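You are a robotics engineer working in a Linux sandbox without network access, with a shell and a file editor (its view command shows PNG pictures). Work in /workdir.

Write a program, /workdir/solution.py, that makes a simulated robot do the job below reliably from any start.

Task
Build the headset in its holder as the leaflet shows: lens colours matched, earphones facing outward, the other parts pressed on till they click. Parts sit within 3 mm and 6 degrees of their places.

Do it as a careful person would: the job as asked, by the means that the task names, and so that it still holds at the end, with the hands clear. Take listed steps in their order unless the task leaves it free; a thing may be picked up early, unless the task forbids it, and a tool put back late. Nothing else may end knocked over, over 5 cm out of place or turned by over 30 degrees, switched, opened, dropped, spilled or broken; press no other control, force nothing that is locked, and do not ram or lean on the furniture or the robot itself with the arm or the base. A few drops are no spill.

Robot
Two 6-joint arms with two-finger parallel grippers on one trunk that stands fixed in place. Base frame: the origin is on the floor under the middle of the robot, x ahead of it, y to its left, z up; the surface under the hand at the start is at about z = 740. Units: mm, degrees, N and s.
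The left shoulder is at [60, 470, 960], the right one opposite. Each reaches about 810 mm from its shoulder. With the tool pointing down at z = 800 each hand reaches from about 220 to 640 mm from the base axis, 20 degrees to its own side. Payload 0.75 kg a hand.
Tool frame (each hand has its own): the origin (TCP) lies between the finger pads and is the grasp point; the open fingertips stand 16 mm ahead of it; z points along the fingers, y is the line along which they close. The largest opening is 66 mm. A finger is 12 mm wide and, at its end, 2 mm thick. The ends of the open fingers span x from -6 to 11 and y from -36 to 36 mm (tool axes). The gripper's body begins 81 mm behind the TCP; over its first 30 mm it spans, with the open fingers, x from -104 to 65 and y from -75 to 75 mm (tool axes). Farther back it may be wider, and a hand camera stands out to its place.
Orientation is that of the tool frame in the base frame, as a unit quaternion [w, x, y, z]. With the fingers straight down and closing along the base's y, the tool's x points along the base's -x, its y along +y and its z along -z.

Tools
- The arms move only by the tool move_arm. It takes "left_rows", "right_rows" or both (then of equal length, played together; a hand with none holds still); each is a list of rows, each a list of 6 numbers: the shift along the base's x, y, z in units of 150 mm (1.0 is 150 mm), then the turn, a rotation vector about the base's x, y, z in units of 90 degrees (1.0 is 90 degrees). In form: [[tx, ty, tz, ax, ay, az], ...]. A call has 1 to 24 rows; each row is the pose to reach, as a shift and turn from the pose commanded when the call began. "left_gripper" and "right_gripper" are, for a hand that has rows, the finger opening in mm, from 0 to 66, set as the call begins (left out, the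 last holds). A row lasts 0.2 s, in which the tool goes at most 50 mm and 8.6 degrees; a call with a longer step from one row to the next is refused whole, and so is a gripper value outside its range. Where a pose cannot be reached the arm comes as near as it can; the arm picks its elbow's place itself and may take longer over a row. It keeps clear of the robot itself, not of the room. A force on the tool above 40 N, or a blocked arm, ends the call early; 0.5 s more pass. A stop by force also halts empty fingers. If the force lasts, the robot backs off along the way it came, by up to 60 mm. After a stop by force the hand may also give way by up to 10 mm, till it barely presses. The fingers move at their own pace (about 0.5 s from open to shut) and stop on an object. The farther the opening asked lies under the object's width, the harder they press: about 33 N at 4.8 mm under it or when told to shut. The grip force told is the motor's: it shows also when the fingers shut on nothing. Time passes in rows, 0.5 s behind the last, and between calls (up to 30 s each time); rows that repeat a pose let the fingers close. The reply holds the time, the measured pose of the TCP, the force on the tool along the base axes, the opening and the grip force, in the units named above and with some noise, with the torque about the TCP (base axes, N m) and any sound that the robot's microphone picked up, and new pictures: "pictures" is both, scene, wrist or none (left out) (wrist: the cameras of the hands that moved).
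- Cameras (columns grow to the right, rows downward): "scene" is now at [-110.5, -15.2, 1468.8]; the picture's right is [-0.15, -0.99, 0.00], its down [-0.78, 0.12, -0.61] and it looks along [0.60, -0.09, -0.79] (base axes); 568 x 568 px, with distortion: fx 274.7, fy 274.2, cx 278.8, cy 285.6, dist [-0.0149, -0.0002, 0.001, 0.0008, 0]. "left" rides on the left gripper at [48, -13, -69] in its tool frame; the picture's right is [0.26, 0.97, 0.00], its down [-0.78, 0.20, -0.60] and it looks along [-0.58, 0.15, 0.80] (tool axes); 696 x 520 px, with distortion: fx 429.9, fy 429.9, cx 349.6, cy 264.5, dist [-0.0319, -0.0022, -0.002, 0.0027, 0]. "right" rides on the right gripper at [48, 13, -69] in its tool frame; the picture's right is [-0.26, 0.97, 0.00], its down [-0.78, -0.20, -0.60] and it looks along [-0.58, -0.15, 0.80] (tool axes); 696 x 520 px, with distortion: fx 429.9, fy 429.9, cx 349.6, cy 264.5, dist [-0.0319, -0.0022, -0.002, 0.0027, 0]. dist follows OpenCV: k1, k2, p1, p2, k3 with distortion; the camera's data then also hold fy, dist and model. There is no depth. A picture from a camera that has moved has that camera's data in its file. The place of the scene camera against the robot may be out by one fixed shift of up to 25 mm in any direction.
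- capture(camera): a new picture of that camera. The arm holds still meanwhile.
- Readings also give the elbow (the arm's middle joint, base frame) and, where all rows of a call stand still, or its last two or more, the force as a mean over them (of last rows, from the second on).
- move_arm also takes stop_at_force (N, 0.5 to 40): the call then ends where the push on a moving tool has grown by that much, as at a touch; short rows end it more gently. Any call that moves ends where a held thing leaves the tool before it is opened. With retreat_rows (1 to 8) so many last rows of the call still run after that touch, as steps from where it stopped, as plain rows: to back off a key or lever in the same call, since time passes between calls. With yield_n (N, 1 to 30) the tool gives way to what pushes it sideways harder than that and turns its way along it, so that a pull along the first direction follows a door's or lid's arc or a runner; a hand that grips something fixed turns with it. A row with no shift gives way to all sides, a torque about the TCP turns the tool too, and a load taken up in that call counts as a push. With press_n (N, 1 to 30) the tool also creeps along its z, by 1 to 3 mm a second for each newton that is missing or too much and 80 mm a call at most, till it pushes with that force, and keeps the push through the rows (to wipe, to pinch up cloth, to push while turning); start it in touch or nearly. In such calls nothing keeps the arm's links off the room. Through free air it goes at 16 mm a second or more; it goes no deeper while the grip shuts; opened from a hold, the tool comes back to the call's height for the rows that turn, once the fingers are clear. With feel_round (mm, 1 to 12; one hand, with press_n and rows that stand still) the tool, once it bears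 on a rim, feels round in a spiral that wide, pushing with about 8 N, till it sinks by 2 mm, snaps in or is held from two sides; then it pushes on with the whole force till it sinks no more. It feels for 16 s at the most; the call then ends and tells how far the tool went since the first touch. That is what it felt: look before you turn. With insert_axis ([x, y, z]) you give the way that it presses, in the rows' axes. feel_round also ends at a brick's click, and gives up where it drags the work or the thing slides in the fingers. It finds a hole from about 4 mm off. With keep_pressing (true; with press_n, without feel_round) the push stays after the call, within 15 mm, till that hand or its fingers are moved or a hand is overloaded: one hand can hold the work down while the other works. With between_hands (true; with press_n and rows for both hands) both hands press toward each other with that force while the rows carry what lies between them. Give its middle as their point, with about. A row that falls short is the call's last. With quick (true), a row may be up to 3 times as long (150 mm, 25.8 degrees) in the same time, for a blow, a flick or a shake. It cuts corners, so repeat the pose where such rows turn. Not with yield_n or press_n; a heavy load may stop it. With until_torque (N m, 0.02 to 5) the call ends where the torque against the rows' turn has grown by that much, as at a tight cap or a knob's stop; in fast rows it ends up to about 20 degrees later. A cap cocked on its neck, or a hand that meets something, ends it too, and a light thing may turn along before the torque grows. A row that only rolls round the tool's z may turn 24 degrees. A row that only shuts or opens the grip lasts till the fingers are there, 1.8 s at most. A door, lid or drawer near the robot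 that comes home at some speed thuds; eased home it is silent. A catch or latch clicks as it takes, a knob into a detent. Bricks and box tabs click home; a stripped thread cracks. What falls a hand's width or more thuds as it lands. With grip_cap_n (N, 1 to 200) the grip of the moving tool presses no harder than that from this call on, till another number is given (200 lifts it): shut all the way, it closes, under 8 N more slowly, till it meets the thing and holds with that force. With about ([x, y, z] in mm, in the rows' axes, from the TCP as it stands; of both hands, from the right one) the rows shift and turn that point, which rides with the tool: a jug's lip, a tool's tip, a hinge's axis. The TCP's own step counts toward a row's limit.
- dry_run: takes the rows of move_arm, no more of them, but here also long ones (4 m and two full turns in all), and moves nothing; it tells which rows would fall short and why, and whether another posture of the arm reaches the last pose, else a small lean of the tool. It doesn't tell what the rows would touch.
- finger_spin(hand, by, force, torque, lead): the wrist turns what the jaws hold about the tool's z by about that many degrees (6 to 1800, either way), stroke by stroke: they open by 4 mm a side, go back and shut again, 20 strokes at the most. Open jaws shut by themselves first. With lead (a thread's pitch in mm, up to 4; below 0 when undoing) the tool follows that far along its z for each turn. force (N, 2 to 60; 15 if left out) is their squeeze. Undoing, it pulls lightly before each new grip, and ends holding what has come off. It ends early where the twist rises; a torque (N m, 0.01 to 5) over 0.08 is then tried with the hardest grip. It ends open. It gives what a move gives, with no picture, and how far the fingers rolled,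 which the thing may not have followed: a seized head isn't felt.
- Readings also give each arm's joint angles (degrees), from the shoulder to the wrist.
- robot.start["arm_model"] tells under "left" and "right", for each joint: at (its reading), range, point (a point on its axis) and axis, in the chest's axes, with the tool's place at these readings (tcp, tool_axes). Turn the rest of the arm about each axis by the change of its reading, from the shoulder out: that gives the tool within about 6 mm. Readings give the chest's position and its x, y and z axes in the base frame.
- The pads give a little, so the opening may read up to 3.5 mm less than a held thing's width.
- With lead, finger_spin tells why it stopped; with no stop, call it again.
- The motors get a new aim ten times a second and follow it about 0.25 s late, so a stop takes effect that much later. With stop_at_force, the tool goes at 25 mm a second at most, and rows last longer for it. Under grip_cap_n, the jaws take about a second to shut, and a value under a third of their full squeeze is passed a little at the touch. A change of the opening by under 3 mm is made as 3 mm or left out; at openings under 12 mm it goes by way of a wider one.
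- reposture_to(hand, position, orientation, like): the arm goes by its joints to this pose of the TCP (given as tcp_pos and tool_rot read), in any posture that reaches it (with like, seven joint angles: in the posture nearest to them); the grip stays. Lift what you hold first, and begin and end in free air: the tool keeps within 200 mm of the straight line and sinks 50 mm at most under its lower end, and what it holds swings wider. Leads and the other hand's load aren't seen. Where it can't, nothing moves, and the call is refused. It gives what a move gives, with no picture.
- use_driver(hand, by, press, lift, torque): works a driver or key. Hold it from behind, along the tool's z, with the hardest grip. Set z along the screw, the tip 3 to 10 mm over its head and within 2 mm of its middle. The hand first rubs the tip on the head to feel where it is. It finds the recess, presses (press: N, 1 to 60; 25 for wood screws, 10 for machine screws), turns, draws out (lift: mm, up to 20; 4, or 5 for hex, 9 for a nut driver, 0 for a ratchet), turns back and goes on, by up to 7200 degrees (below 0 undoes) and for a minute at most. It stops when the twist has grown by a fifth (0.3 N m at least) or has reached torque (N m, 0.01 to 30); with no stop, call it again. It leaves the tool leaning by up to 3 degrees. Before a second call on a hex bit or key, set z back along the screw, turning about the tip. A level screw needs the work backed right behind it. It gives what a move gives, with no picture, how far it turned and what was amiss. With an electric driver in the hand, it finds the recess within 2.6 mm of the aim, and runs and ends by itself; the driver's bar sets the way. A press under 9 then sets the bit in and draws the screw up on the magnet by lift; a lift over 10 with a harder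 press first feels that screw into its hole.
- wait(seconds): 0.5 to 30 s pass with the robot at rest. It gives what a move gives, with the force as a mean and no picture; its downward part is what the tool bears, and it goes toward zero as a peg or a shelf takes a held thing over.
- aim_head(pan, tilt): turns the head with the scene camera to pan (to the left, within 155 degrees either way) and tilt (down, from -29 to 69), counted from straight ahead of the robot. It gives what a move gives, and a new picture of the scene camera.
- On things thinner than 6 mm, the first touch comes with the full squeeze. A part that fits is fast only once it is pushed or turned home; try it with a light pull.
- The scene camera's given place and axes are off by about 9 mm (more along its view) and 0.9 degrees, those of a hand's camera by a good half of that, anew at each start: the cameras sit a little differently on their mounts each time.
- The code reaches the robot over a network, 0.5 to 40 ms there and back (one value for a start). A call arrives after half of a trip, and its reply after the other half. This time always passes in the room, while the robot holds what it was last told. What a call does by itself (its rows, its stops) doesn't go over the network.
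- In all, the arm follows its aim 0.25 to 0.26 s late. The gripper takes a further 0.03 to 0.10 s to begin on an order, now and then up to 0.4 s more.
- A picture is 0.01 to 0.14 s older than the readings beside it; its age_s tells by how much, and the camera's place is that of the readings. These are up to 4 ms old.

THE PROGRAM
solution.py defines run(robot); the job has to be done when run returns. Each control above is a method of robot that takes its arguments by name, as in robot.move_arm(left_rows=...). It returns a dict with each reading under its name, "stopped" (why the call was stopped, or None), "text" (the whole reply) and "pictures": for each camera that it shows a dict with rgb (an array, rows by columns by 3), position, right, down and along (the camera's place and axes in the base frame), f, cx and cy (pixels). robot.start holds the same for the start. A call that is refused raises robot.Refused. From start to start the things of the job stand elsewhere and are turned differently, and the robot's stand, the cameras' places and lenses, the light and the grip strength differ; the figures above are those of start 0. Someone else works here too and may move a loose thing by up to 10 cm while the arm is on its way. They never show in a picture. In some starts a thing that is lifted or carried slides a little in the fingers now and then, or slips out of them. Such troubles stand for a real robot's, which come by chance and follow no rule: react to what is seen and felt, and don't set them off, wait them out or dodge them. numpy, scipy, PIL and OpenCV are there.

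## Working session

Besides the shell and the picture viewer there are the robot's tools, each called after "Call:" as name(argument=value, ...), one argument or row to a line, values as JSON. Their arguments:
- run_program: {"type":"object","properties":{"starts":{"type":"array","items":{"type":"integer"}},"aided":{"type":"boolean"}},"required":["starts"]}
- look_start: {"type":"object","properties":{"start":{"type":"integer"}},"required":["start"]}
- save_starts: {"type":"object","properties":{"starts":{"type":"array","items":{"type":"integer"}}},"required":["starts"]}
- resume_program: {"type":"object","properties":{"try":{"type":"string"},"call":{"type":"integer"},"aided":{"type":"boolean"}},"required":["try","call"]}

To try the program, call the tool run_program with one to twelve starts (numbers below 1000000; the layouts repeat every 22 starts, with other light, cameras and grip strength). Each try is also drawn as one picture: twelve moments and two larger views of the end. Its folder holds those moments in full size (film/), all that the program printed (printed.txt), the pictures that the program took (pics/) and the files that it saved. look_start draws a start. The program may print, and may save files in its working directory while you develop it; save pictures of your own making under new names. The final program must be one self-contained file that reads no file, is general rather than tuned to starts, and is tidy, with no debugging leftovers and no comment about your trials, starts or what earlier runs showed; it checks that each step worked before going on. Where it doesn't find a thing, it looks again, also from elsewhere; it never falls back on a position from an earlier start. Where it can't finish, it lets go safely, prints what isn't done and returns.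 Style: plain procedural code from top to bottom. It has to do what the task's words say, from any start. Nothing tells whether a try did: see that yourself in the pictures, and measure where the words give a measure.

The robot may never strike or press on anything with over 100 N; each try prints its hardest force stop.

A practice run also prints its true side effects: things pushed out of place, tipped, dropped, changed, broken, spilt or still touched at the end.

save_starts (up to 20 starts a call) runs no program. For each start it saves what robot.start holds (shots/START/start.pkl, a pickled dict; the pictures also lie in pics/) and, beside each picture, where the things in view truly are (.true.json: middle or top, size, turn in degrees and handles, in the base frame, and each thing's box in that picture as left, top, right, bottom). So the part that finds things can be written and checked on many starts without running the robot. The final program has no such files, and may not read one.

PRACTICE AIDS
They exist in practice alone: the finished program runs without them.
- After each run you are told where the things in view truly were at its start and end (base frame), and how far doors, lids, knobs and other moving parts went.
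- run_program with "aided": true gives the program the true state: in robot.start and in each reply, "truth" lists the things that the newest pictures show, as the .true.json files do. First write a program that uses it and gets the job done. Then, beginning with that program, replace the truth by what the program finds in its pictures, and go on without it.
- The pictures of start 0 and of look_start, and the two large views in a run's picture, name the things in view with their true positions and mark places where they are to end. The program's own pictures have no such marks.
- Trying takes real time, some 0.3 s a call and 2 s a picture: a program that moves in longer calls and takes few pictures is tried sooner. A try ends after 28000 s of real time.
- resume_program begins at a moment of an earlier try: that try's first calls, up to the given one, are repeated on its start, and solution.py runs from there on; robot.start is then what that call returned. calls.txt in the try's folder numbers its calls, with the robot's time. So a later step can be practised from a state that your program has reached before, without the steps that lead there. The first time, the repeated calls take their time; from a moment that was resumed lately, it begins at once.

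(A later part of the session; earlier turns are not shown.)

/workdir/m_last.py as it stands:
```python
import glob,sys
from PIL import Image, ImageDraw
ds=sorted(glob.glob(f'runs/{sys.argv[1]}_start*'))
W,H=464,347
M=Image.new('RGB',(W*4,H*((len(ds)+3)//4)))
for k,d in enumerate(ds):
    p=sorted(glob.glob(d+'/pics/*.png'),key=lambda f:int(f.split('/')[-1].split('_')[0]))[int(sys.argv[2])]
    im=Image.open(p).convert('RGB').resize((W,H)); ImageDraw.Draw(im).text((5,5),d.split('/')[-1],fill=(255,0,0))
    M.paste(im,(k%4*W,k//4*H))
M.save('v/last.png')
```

View /workdir/v/last.png

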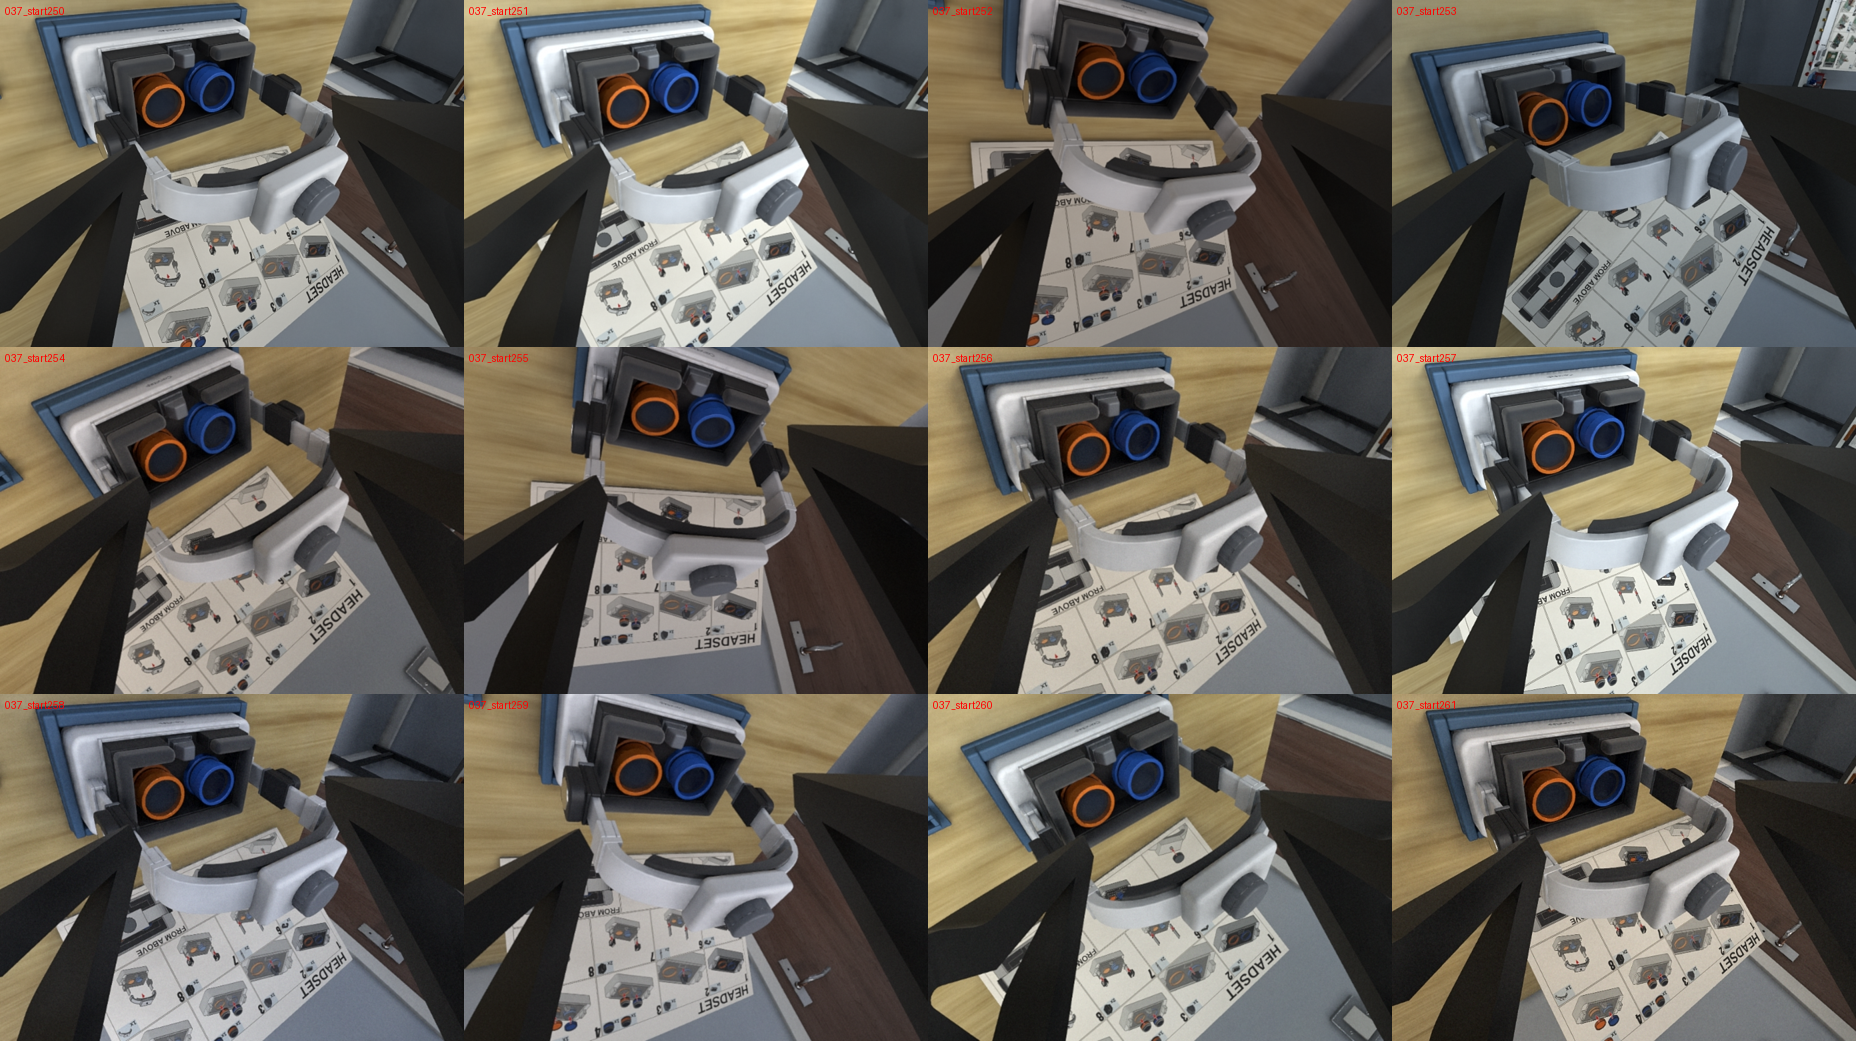

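Call:
run_program(
  starts=[262,263,264,265,266,267,268,269,270,271],
)

```text
start 262: the program ran to its end; ended at 946 s after 599 calls; force stops 0; side effects: none; picture: runs/038_start262/film.png
truly, at the start (base frame, mm): earphone middle [410.0, 125.0, 758.0], turned -117.0 degrees; earphone middle [473.0, 124.0, 758.0], turned 22.0 degrees; nose guard middle [358.0, -32.0, 747.0], turned -165.0 degrees; blue lens barrel middle [308.0, 281.0, 753.0], turned 120.0 degrees; orange lens barrel middle [641.0, 135.0, 753.0], turned 105.0 degrees; blue lens ring middle [345.0, 209.0, 745.0], turned 179.0 degrees; orange lens ring middle [333.0, 50.0, 745.0], turned 103.0 degrees; face cushion middle [495.0, 257.0, 759.0], turned 100.0 degrees; strap arm middle [467.0, -193.0, 808.0], turned 0.0 degrees; strap arm middle [527.0, -193.0, 808.0], turned 0.0 degrees; head band middle [682.0, -281.0, 761.0], turned -73.0 degrees; strap dial middle [452.0, -324.0, 747.0], turned 161.0 degrees; headset body middle [547.0, -15.0, 777.0], turned -90.0 degrees
truly, at the end (base frame, mm): earphone middle [546.0, 77.0, 856.0], turned 89.0 degrees; earphone middle [547.0, -108.0, 856.0], turned -90.0 degrees; nose guard middle [512.0, -16.0, 800.0], turned 89.0 degrees; blue lens barrel middle [549.0, 16.0, 801.0], turned -121.0 degrees; orange lens barrel middle [549.0, -48.0, 801.0], turned 107.0 degrees; blue lens ring middle [549.0, 16.0, 814.0], turned -120.0 degrees; orange lens ring middle [549.0, -48.0, 814.0], turned 43.0 degrees; face cushion middle [546.0, -16.0, 807.0], turned -90.0 degrees; strap arm middle [546.0, 71.0, 852.0], turned -91.0 degrees; strap arm middle [546.0, -103.0, 852.0], turned -90.0 degrees; head band middle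 [546.0, -16.0, 943.0], turned 90.0 degrees; strap dial middle [546.0, -16.0, 985.0], turned 71.0 degrees; short divider middle [607.0, -580.0, 766.0], turned -90.0 degrees; short divider middle [647.0, -580.0, 766.0], turned -90.0 degrees

start 263: the program ran to its end; ended at 762 s after 482 calls; force stops 0; side effects: none; picture: runs/038_start263/film.png
truly, at the start (base frame, mm): earphone middle [311.0, 116.0, 758.0], turned -162.0 degrees; earphone middle [304.0, -70.0, 758.0], turned 139.0 degrees; nose guard middle [340.0, 261.0, 747.0], turned -175.0 degrees; blue lens barrel middle [331.0, 202.0, 753.0], turned -158.0 degrees; orange lens barrel middle [276.0, 26.0, 753.0], turned -130.0 degrees; blue lens ring middle [384.0, -113.0, 745.0], turned 118.0 degrees; orange lens ring middle [372.0, -26.0, 745.0], turned -23.0 degrees; face cushion middle [478.0, 170.0, 759.0], turned -154.0 degrees; strap arm middle [417.0, -243.0, 808.0], turned 0.0 degrees; strap arm middle [477.0, -243.0, 808.0], turned 0.0 degrees; head band middle [606.0, -254.0, 761.0], turned 90.0 degrees; strap dial middle [515.0, -405.0, 747.0], turned 135.0 degrees; headset body middle [497.0, -65.0, 777.0], turned -90.0 degrees
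truly, at the end (base frame, mm): earphone middle [496.0, 27.0, 856.0], turned 91.0 degrees; earphone middle [496.0, -158.0, 856.0], turned -90.0 degrees; nose guard middle [462.0, -66.0, 800.0], turned 89.0 degrees; blue lens barrel middle [499.0, -34.0, 801.0], turned 82.0 degrees; orange lens barrel middle [499.0, -98.0, 801.0], turned 128.0 degrees; blue lens ring middle [499.0, -34.0, 814.0], turned 156.0 degrees; orange lens ring middle [499.0, -98.0, 814.0], turned -98.0 degrees; face cushion middle [496.0, -66.0, 807.0], turned -90.0 degrees; strap arm middle [496.0, 21.0, 852.0], turned 91.0 degrees; strap arm middle [496.0, -153.0, 852.0], turned -90.0 degrees; head band middle [496.0, -66.0, 943.0], turned 90.0 degrees; strap dial middle [496.0, -66.0, 985.0], turned 90.0 degrees; short divider middle [557.0, -630.0, 766.0], turned -90.0 degrees; short divider middle [597.0, -630.0, 766.0], turned -90.0 degrees

start 264: the program ran to its end; ended at 822 s after 531 calls; force stops 0; side effects: none; picture: runs/038_start264/film.png
truly, at the start (base frame, mm): earphone middle [572.0, -159.0, 758.0], turned 63.0 degrees; earphone middle [314.0, -343.0, 758.0], turned 162.0 degrees; nose guard middle [361.0, -223.0, 747.0], turned 111.0 degrees; blue lens barrel middle [518.0, 152.0, 753.0], turned 31.0 degrees; orange lens barrel middle [330.0, -45.0, 753.0], turned 179.0 degrees; blue lens ring middle [381.0, 231.0, 745.0], turned -108.0 degrees; orange lens ring middle [238.0, -53.0, 745.0], turned -36.0 degrees; face cushion middle [372.0, 78.0, 759.0], turned -161.0 degrees; strap arm middle [367.0, -293.0, 808.0], turned 0.0 degrees; strap arm middle [427.0, -293.0, 808.0], turned 0.0 degrees; head band middle [545.0, -463.0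, 761.0], turned -12.0 degrees; strap dial middle [523.0, -277.0, 747.0], turned -167.0 degrees; headset body middle [447.0, -115.0, 777.0], turned -90.0 degrees; leaflet middle [757.0, -48.0, 873.0], turned -97.0 degrees
truly, at the end (base frame, mm): earphone middle [447.0, -22.0, 856.0], turned 90.0 degrees; earphone middle [446.0, -208.0, 856.0], turned -89.0 degrees; nose guard middle [412.0, -115.0, 800.0], turned 91.0 degrees; blue lens barrel middle [449.0, -83.0, 801.0], turned 61.0 degrees; orange lens barrel middle [449.0, -147.0, 801.0], turned -180.0 degrees; blue lens ring middle [449.0, -83.0, 814.0], turned -63.0 degrees; orange lens ring middle [449.0, -147.0, 814.0], turned -36.0 degrees; face cushion middle [446.0, -115.0, 807.0], turned -90.0 degrees; strap arm middle [446.0, -28.0, 852.0], turned 90.0 degrees; strap arm middle [446.0, -202.0, 852.0], turned 90.0 degrees; head band middle [446.0, -115.0, 943.0], turned 90.0 degrees; strap dial middle [446.0, -115.0, 985.0], turned 166.0 degrees; short divider middle [507.0, -680.0, 766.0], turned -90.0 degrees; short divider middle [547.0, -680.0, 766.0], turned -90.0 degrees; long divider middle [587.0, -680.0, 766.0], turned -90.0 degrees

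start 265: the program ran to its end; ended at 918 s after 579 calls; force stops 0; side effects: none; picture: runs/038_start265/film.png
truly, at the start (base frame, mm): earphone middle [364.0, -168.0, 758.0], turned 169.0 degrees; earphone middle [342.0, 148.0, 758.0], turned 103.0 degrees; nose guard middle [649.0, 144.0, 747.0], turned 149.0 degrees; blue lens barrel middle [368.0, 400.0, 753.0], turned -13.0 degrees; orange lens barrel middle [349.0, 210.0, 753.0], turned 101.0 degrees; blue lens ring middle [698.0, 312.0, 745.0], turned 62.0 degrees; orange lens ring middle [414.0, 70.0, 745.0], turned -116.0 degrees; face cushion middle [505.0, 315.0, 759.0], turned 23.0 degrees; strap arm middle [467.0, -93.0, 808.0], turned 0.0 degrees; strap arm middle [527.0, -93.0, 808.0], turned 0.0 degrees; head band middle [608.0, -265.0, 761.0], turned -107.0 degrees; strap dial middle [380.0, -73.0, 747.0], turned 125.0 degrees; headset body middle [547.0, 85.0, 777.0], turned -90.0 degrees
truly, at the end (base frame, mm): earphone middle [545.0, 177.0, 856.0], turned 92.0 degrees; earphone middle [546.0, -8.0, 856.0], turned -91.0 degrees; nose guard middle [512.0, 85.0, 800.0], turned -91.0 degrees; blue lens barrel middle [549.0, 117.0, 801.0], turned 87.0 degrees; orange lens barrel middle [549.0, 53.0, 801.0], turned -34.0 degrees; blue lens ring middle [549.0, 117.0, 814.0], turned 63.0 degrees; orange lens ring middle [549.0, 53.0, 814.0], turned -161.0 degrees; face cushion middle [546.0, 85.0, 807.0], turned -90.0 degrees; strap arm middle [546.0, 172.0, 852.0], turned 92.0 degrees; strap arm middle [546.0, -2.0, 852.0], turned -91.0 degrees; head band middle [546.0, 85.0, 943.0], turned 90.0 degrees; strap dial middle [546.0, 85.0, 985.0], turned 139.0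 degrees; short divider middle [607.0, -480.0, 766.0], turned -90.0 degrees; short divider middle [647.0, -480.0, 766.0], turned -90.0 degrees

start 266: the program ran to its end; ended at 803 s after 523 calls; force stops 0; side effects: none; picture: runs/038_start266/film.png
truly, at the start (base frame, mm): earphone middle [448.0, -373.0, 758.0], turned 10.0 degrees; earphone middle [337.0, -417.0, 758.0], turned -110.0 degrees; nose guard middle [394.0, -74.0, 747.0], turned -19.0 degrees; blue lens barrel middle [364.0, -5.0, 753.0], turned -45.0 degrees; orange lens barrel middle [290.0, 25.0, 753.0], turned -110.0 degrees; blue lens ring middle [381.0, -135.0, 745.0], turned -68.0 degrees; orange lens ring middle [293.0, -44.0, 745.0], turned -86.0 degrees; face cushion middle [595.0, 156.0, 759.0], turned 32.0 degrees; strap arm middle [417.0, -293.0, 808.0], turned 0.0 degrees; strap arm middle [477.0, -293.0, 808.0], turned 0.0 degrees; head band middle [534.0, -424.0, 761.0], turned 98.0 degrees; strap dial middle [311.0, -270.0, 747.0], turned 61.0 degrees; headset body middle [497.0, -115.0, 777.0], turned -90.0 degrees
truly, at the end (base frame, mm): earphone middle [496.0, -209.0, 856.0], turned -90.0 degrees; earphone middle [496.0, -23.0, 856.0], turned 89.0 degrees; nose guard middle [462.0, -116.0, 800.0], turned 90.0 degrees; blue lens barrel middle [499.0, -84.0, 801.0], turned -59.0 degrees; orange lens barrel middle [499.0, -148.0, 801.0], turned -139.0 degrees; blue lens ring middle [499.0, -84.0, 814.0], turned -99.0 degrees; orange lens ring middle [499.0, -148.0, 814.0], turned -27.0 degrees; face cushion middle [496.0, -116.0, 807.0], turned -90.0 degrees; strap arm middle [496.0, -29.0, 852.0], turned -91.0 degrees; strap arm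 middle [496.0, -203.0, 852.0], turned 90.0 degrees; head band middle [496.0, -116.0, 943.0], turned 90.0 degrees; strap dial middle [496.0, -116.0, 985.0], turned 153.0 degrees; short divider middle [557.0, -680.0, 766.0], turned -90.0 degrees; short divider middle [597.0, -680.0, 766.0], turned -90.0 degrees

start 267: the program ran to its end; ended at 941 s after 576 calls; force stops 0; side effects: none; picture: runs/038_start267/film.png
truly, at the start (base frame, mm): earphone middle [616.0, -141.0, 758.0], turned -154.0 degrees; earphone middle [323.0, -117.0, 758.0], turned 77.0 degrees; nose guard middle [632.0, -208.0, 747.0], turned -161.0 degrees; blue lens barrel middle [309.0, 89.0, 753.0], turned 43.0 degrees; orange lens barrel middle [533.0, 85.0, 753.0], turned 12.0 degrees; blue lens ring middle [615.0, -41.0, 745.0], turned 24.0 degrees; orange lens ring middle [331.0, -295.0, 745.0], turned 78.0 degrees; face cushion middle [510.0, 209.0, 759.0], turned 160.0 degrees; strap arm middle [417.0, -243.0, 808.0], turned 0.0 degrees; strap arm middle [477.0, -243.0, 808.0], turned 0.0 degrees; head band middle [631.0, -355.0, 761.0], turned 44.0 degrees; strap dial middle [362.0, -188.0, 747.0], turned 95.0 degrees; headset body middle [497.0, -65.0, 777.0], turned -90.0 degrees
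truly, at the end (base frame, mm): earphone middle [497.0, -158.0, 856.0], turned -89.0 degrees; earphone middle [496.0, 27.0, 856.0], turned 90.0 degrees; nose guard middle [462.0, -66.0, 800.0], turned 90.0 degrees; blue lens barrel middle [499.0, -34.0, 801.0], turned -3.0 degrees; orange lens barrel middle [499.0, -98.0, 801.0], turned -34.0 degrees; blue lens ring middle [499.0, -34.0, 814.0], turned -31.0 degrees; orange lens ring middle [499.0, -98.0, 814.0], turned -145.0 degrees; face cushion middle [496.0, -66.0, 807.0], turned -90.0 degrees; strap arm middle [496.0, 21.0, 852.0], turned 90.0 degrees; strap arm middle [497.0, -153.0, 852.0], turned -89.0 degrees; head band middle [496.0, -66.0, 943.0], turned 90.0 degrees; strap dial middle [496.0, -66.0, 985.0], turned -160.0 degrees; short divider middle [557.0, -630.0, 766.0], turned -90.0 degrees; short divider middle [597.0, -630.0, 766.0], turned -90.0 degrees

start 268: the program ran to its end; ended at 920 s after 584 calls; force stops 0; side effects: none; picture: runs/038_start268/film.png
truly, at the start (base frame, mm): earphone middle [459.0, -203.0, 758.0], turned -137.0 degrees; earphone middle [479.0, 60.0, 758.0], turned 92.0 degrees; nose guard middle [575.0, -241.0, 747.0], turned 4.0 degrees; blue lens barrel middle [500.0, 329.0, 753.0], turned 164.0 degrees; orange lens barrel middle [406.0, 184.0, 753.0], turned 154.0 degrees; blue lens ring middle [396.0, -156.0, 745.0], turned 179.0 degrees; orange lens ring middle [398.0, 107.0, 745.0], turned -27.0 degrees; face cushion middle [624.0, 271.0, 759.0], turned -114.0 degrees; strap arm middle [517.0, -143.0, 808.0], turned 0.0 degrees; strap arm middle [577.0, -143.0, 808.0], turned 0.0 degrees; head band middle [740.0, -205.0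, 761.0], turned 124.0 degrees; strap dial middle [622.0, -100.0, 747.0], turned 129.0 degrees; headset body middle [597.0, 35.0, 777.0], turned -90.0 degrees
truly, at the end (base frame, mm): earphone middle [596.0, -57.0, 856.0], turned -91.0 degrees; earphone middle [596.0, 128.0, 856.0], turned 90.0 degrees; nose guard middle [562.0, 35.0, 800.0], turned 90.0 degrees; blue lens barrel middle [599.0, 67.0, 801.0], turned 43.0 degrees; orange lens barrel middle [599.0, 3.0, 801.0], turned -162.0 degrees; blue lens ring middle [599.0, 67.0, 814.0], turned -120.0 degrees; orange lens ring middle [599.0, 3.0, 814.0], turned 15.0 degrees; face cushion middle [596.0, 35.0, 807.0], turned -90.0 degrees; strap arm middle [596.0, 122.0, 852.0], turned -90.0 degrees; strap arm middle [596.0, -52.0, 852.0], turned -91.0 degrees; head band middle [596.0, 35.0, 943.0], turned 90.0 degrees; strap dial middle [596.0, 35.0, 985.0], turned -156.0 degrees; short divider middle [657.0, -530.0, 766.0], turned -90.0 degrees

start 269: the program ran to its end; ended at 749 s after 493 calls; force stops 0; side effects: none; picture: runs/038_start269/film.png
truly, at the start (base frame, mm): earphone middle [375.0, -43.0, 758.0], turned 154.0 degrees; earphone middle [367.0, -173.0, 758.0], turned -44.0 degrees; nose guard middle [307.0, -122.0, 747.0], turned -11.0 degrees; blue lens barrel middle [370.0, 371.0, 753.0], turned -30.0 degrees; orange lens barrel middle [347.0, 32.0, 753.0], turned -158.0 degrees; blue lens ring middle [291.0, 147.0, 745.0], turned 145.0 degrees; orange lens ring middle [381.0, 109.0, 745.0], turned -156.0 degrees; face cushion middle [416.0, 259.0, 759.0], turned 169.0 degrees; strap arm middle [417.0, -143.0, 808.0], turned 0.0 degrees; strap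 arm middle [477.0, -143.0, 808.0], turned 0.0 degrees; head band middle [567.0, -194.0, 761.0], turned -92.0 degrees; strap dial middle [300.0, -193.0, 747.0], turned -138.0 degrees; headset body middle [497.0, 35.0, 777.0], turned -90.0 degrees
truly, at the end (base frame, mm): earphone middle [497.0, -58.0, 856.0], turned -90.0 degrees; earphone middle [496.0, 127.0, 856.0], turned 91.0 degrees; nose guard middle [462.0, 34.0, 800.0], turned -89.0 degrees; blue lens barrel middle [499.0, 66.0, 801.0], turned 31.0 degrees; orange lens barrel middle [499.0, 2.0, 801.0], turned 97.0 degrees; blue lens ring middle [499.0, 66.0, 814.0], turned -29.0 degrees; orange lens ring middle [499.0, 2.0, 814.0], turned 114.0 degrees; face cushion middle [496.0, 34.0, 807.0], turned -90.0 degrees; strap arm middle [496.0, 121.0, 852.0], turned 91.0 degrees; strap arm middle [496.0, -53.0, 852.0], turned -90.0 degrees; head band middle [496.0, 34.0, 943.0], turned 90.0 degrees; strap dial middle [496.0, 34.0, 985.0], turned 115.0 degrees; short divider middle [557.0, -530.0, 766.0], turned -90.0 degrees; short divider middle [597.0, -530.0, 766.0], turned -90.0 degrees; long divider middle [637.0, -530.0, 766.0], turned -90.0 degrees

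start 270: the program ran to its end; ended at 876 s after 565 calls; force stops 0; side effects: none; picture: runs/038_start270/film.png
truly, at the start (base frame, mm): earphone middle [396.0, -14.0, 758.0], turned 17.0 degrees; earphone middle [378.0, -83.0, 758.0], turned -7.0 degrees; nose guard middle [438.0, 194.0, 747.0], turned -6.0 degrees; blue lens barrel middle [435.0, 361.0, 753.0], turned 45.0 degrees; orange lens barrel middle [352.0, 289.0, 753.0], turned -88.0 degrees; blue lens ring middle [413.0, 83.0, 745.0], turned -162.0 degrees; orange lens ring middle [374.0, 201.0, 745.0], turned 158.0 degrees; face cushion middle [570.0, 281.0, 759.0], turned -60.0 degrees; strap arm middle [467.0, -143.0, 808.0], turned 0.0 degrees; strap arm middle [527.0, -143.0, 808.0], turned 0.0 degrees; head band middle [577.0, -282.0, 761.0], turned 37.0 degrees; strap dial middle [628.0, -113.0, 747.0], turned -55.0 degrees; headset body middle [547.0, 35.0, 777.0], turned -90.0 degrees
truly, at the end (base frame, mm): earphone middle [546.0, -57.0, 856.0], turned -90.0 degrees; earphone middle [547.0, 128.0, 856.0], turned 90.0 degrees; nose guard middle [512.0, 36.0, 800.0], turned -91.0 degrees; blue lens barrel middle [550.0, 68.0, 801.0], turned -74.0 degrees; orange lens barrel middle [549.0, 4.0, 801.0], turned 92.0 degrees; blue lens ring middle [550.0, 68.0, 814.0], turned -133.0 degrees; orange lens ring middle [549.0, 4.0, 814.0], turned 69.0 degrees; face cushion middle [546.0, 36.0, 807.0], turned -90.0 degrees; strap arm middle [547.0, 123.0, 852.0], turned 90.0 degrees; strap arm middle [546.0, -51.0, 852.0], turned -90.0 degrees; head band middle [546.0, 36.0, 943.0], turned 90.0 degrees; strap dial middle [546.0, 36.0, 985.0], turned -113.0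 degrees; short divider middle [607.0, -530.0, 766.0], turned -90.0 degrees; short divider middle [647.0, -530.0, 766.0], turned -90.0 degrees

start 271: the program ran to its end; ended at 832 s after 546 calls; force stops 0; side effects: none; picture: runs/038_start271/film.png
truly, at the start (base frame, mm): earphone middle [487.0, 213.0, 758.0], turned 115.0 degrees; earphone middle [545.0, -126.0, 758.0], turned -57.0 degrees; nose guard middle [384.0, 11.0, 747.0], turned 24.0 degrees; blue lens barrel middle [463.0, 322.0, 753.0], turned -82.0 degrees; orange lens barrel middle [316.0, 203.0, 753.0], turned -82.0 degrees; blue lens ring middle [299.0, 78.0, 745.0], turned 178.0 degrees; orange lens ring middle [383.0, 133.0, 745.0], turned -100.0 degrees; face cushion middle [670.0, 261.0, 759.0], turned 89.0 degrees; strap arm middle [417.0, -143.0, 808.0], turned 0.0 degrees; strap arm middle [477.0, -143.0, 808.0], turned 0.0 degrees; head band middle [443.0, -255.0, 761.0], turned 128.0 degrees; strap dial middle [364.0, -51.0, 747.0], turned -88.0 degrees; headset body middle [497.0, 35.0, 777.0], turned -90.0 degrees; leaflet middle [701.0, -71.0, 873.0], turned -96.0 degrees
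truly, at the end (base frame, mm): earphone middle [497.0, -58.0, 856.0], turned -90.0 degrees; earphone middle [496.0, 127.0, 856.0], turned 91.0 degrees; nose guard middle [463.0, 34.0, 800.0], turned -90.0 degrees; blue lens barrel middle [499.0, 66.0, 801.0], turned 39.0 degrees; orange lens barrel middle [500.0, 2.0, 801.0], turned 143.0 degrees; blue lens ring middle [499.0, 66.0, 814.0], turned 120.0 degrees; orange lens ring middle [500.0, 2.0, 814.0], turned -156.0 degrees; face cushion middle [497.0, 34.0, 807.0], turned -90.0 degrees; strap arm middle [496.0, 121.0, 852.0], turned 91.0 degrees; strap arm middle [497.0, -53.0, 852.0], turned -90.0 degrees; head band middle [496.0, 34.0, 943.0], turned 90.0 degrees; strap dial middle [496.0, 34.0, 985.0], turned -103.0 degrees; short divider middle [557.0, -530.0, 766.0], turned -90.0 degrees; short divider middle [597.0, -530.0, 766.0], turned -90.0 degrees; long divider middle [637.0, -530.0, 766.0], turned -90.0 degrees
```

```bash
cd /workdir && for d in runs/038_start*; do echo "$d: [$(cat $d/printed.txt | tr '\n' ' ' | cut -c1-300)] $(cmp $d/solution.py solution.py && echo same)"; done; cmp solution.py solution_final_v13.py && echo unchanged; python3 m_last.py 038 -1; cut -d' ' -f4- runs/03[78]_start*/calls.txt | sort | uniq -c
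```

```text
runs/038_start262: [] same
runs/038_start263: [] same
runs/038_start264: [] same
runs/038_start265: [] same
runs/038_start266: [] same
runs/038_start267: [] same
runs/038_start268: [] same
runs/038_start269: [] same
runs/038_start270: [] same
runs/038_start271: [] same
unchanged
     22 aim_head
   3199 capture
   8697 move_arm
```

View /workdir/v/last.png

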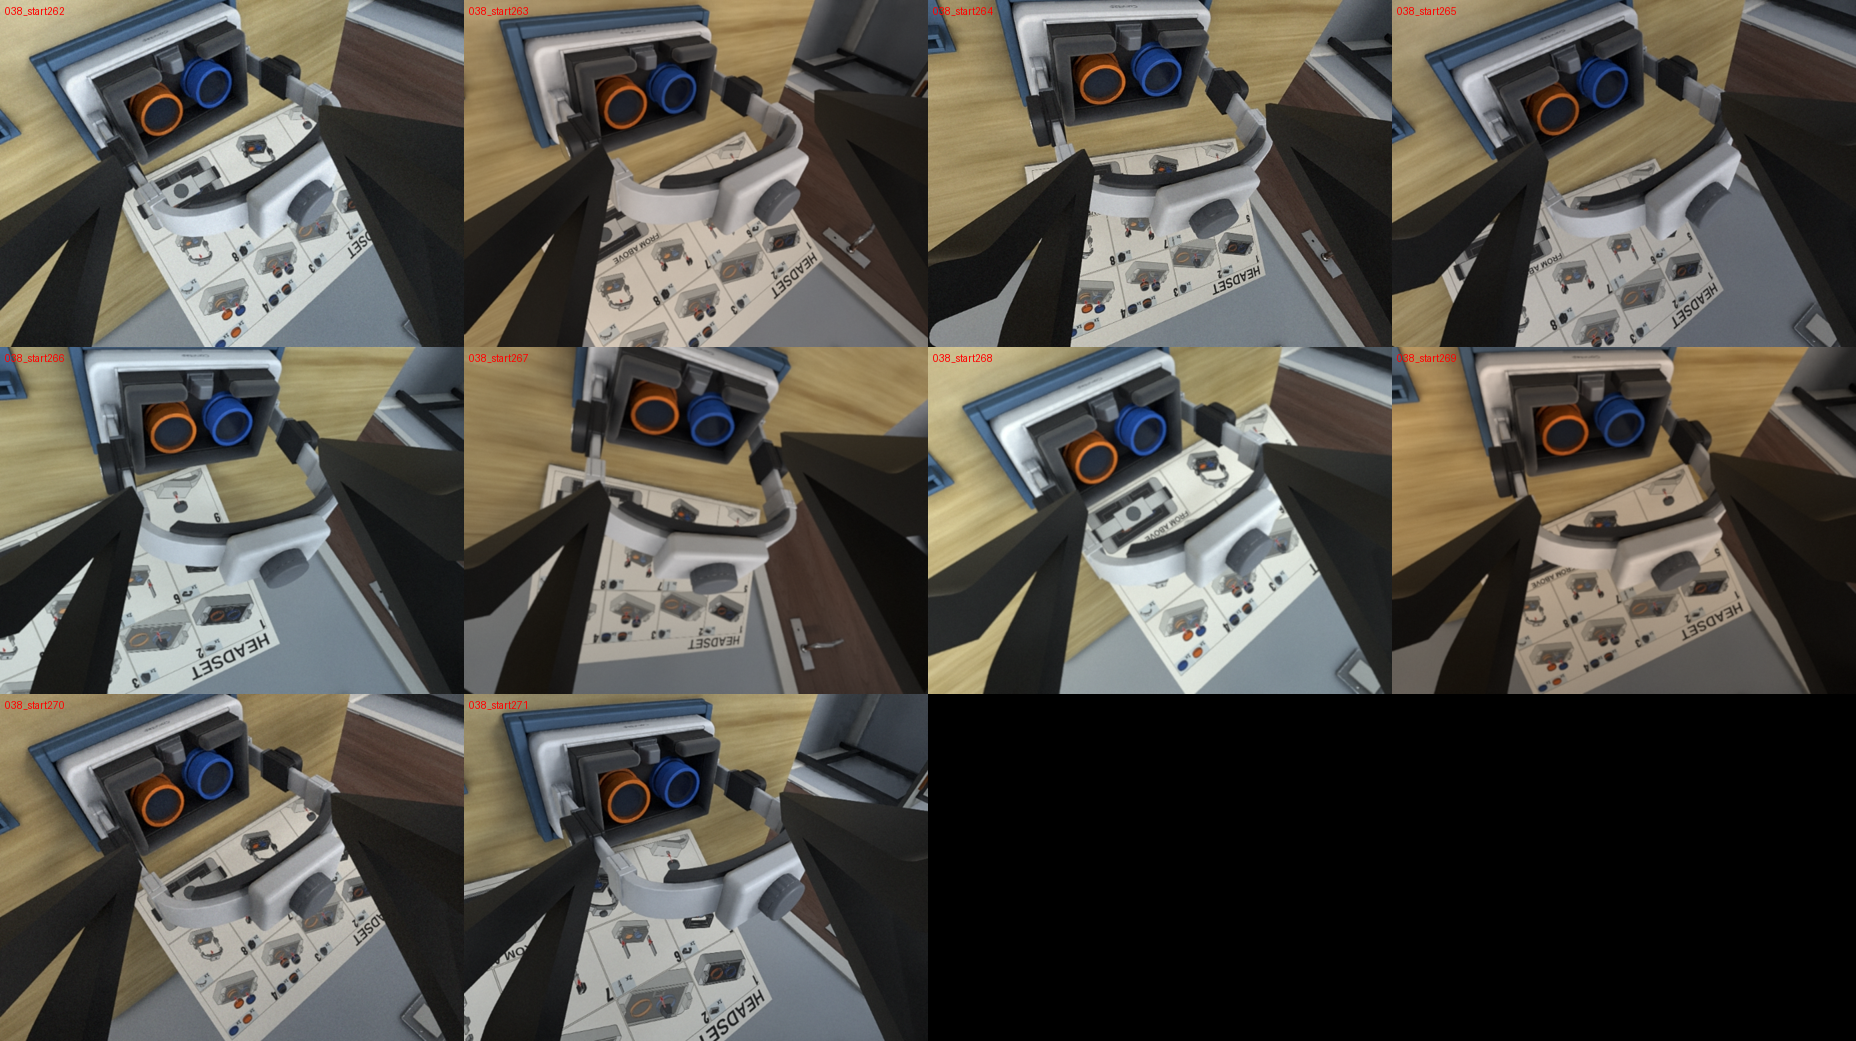

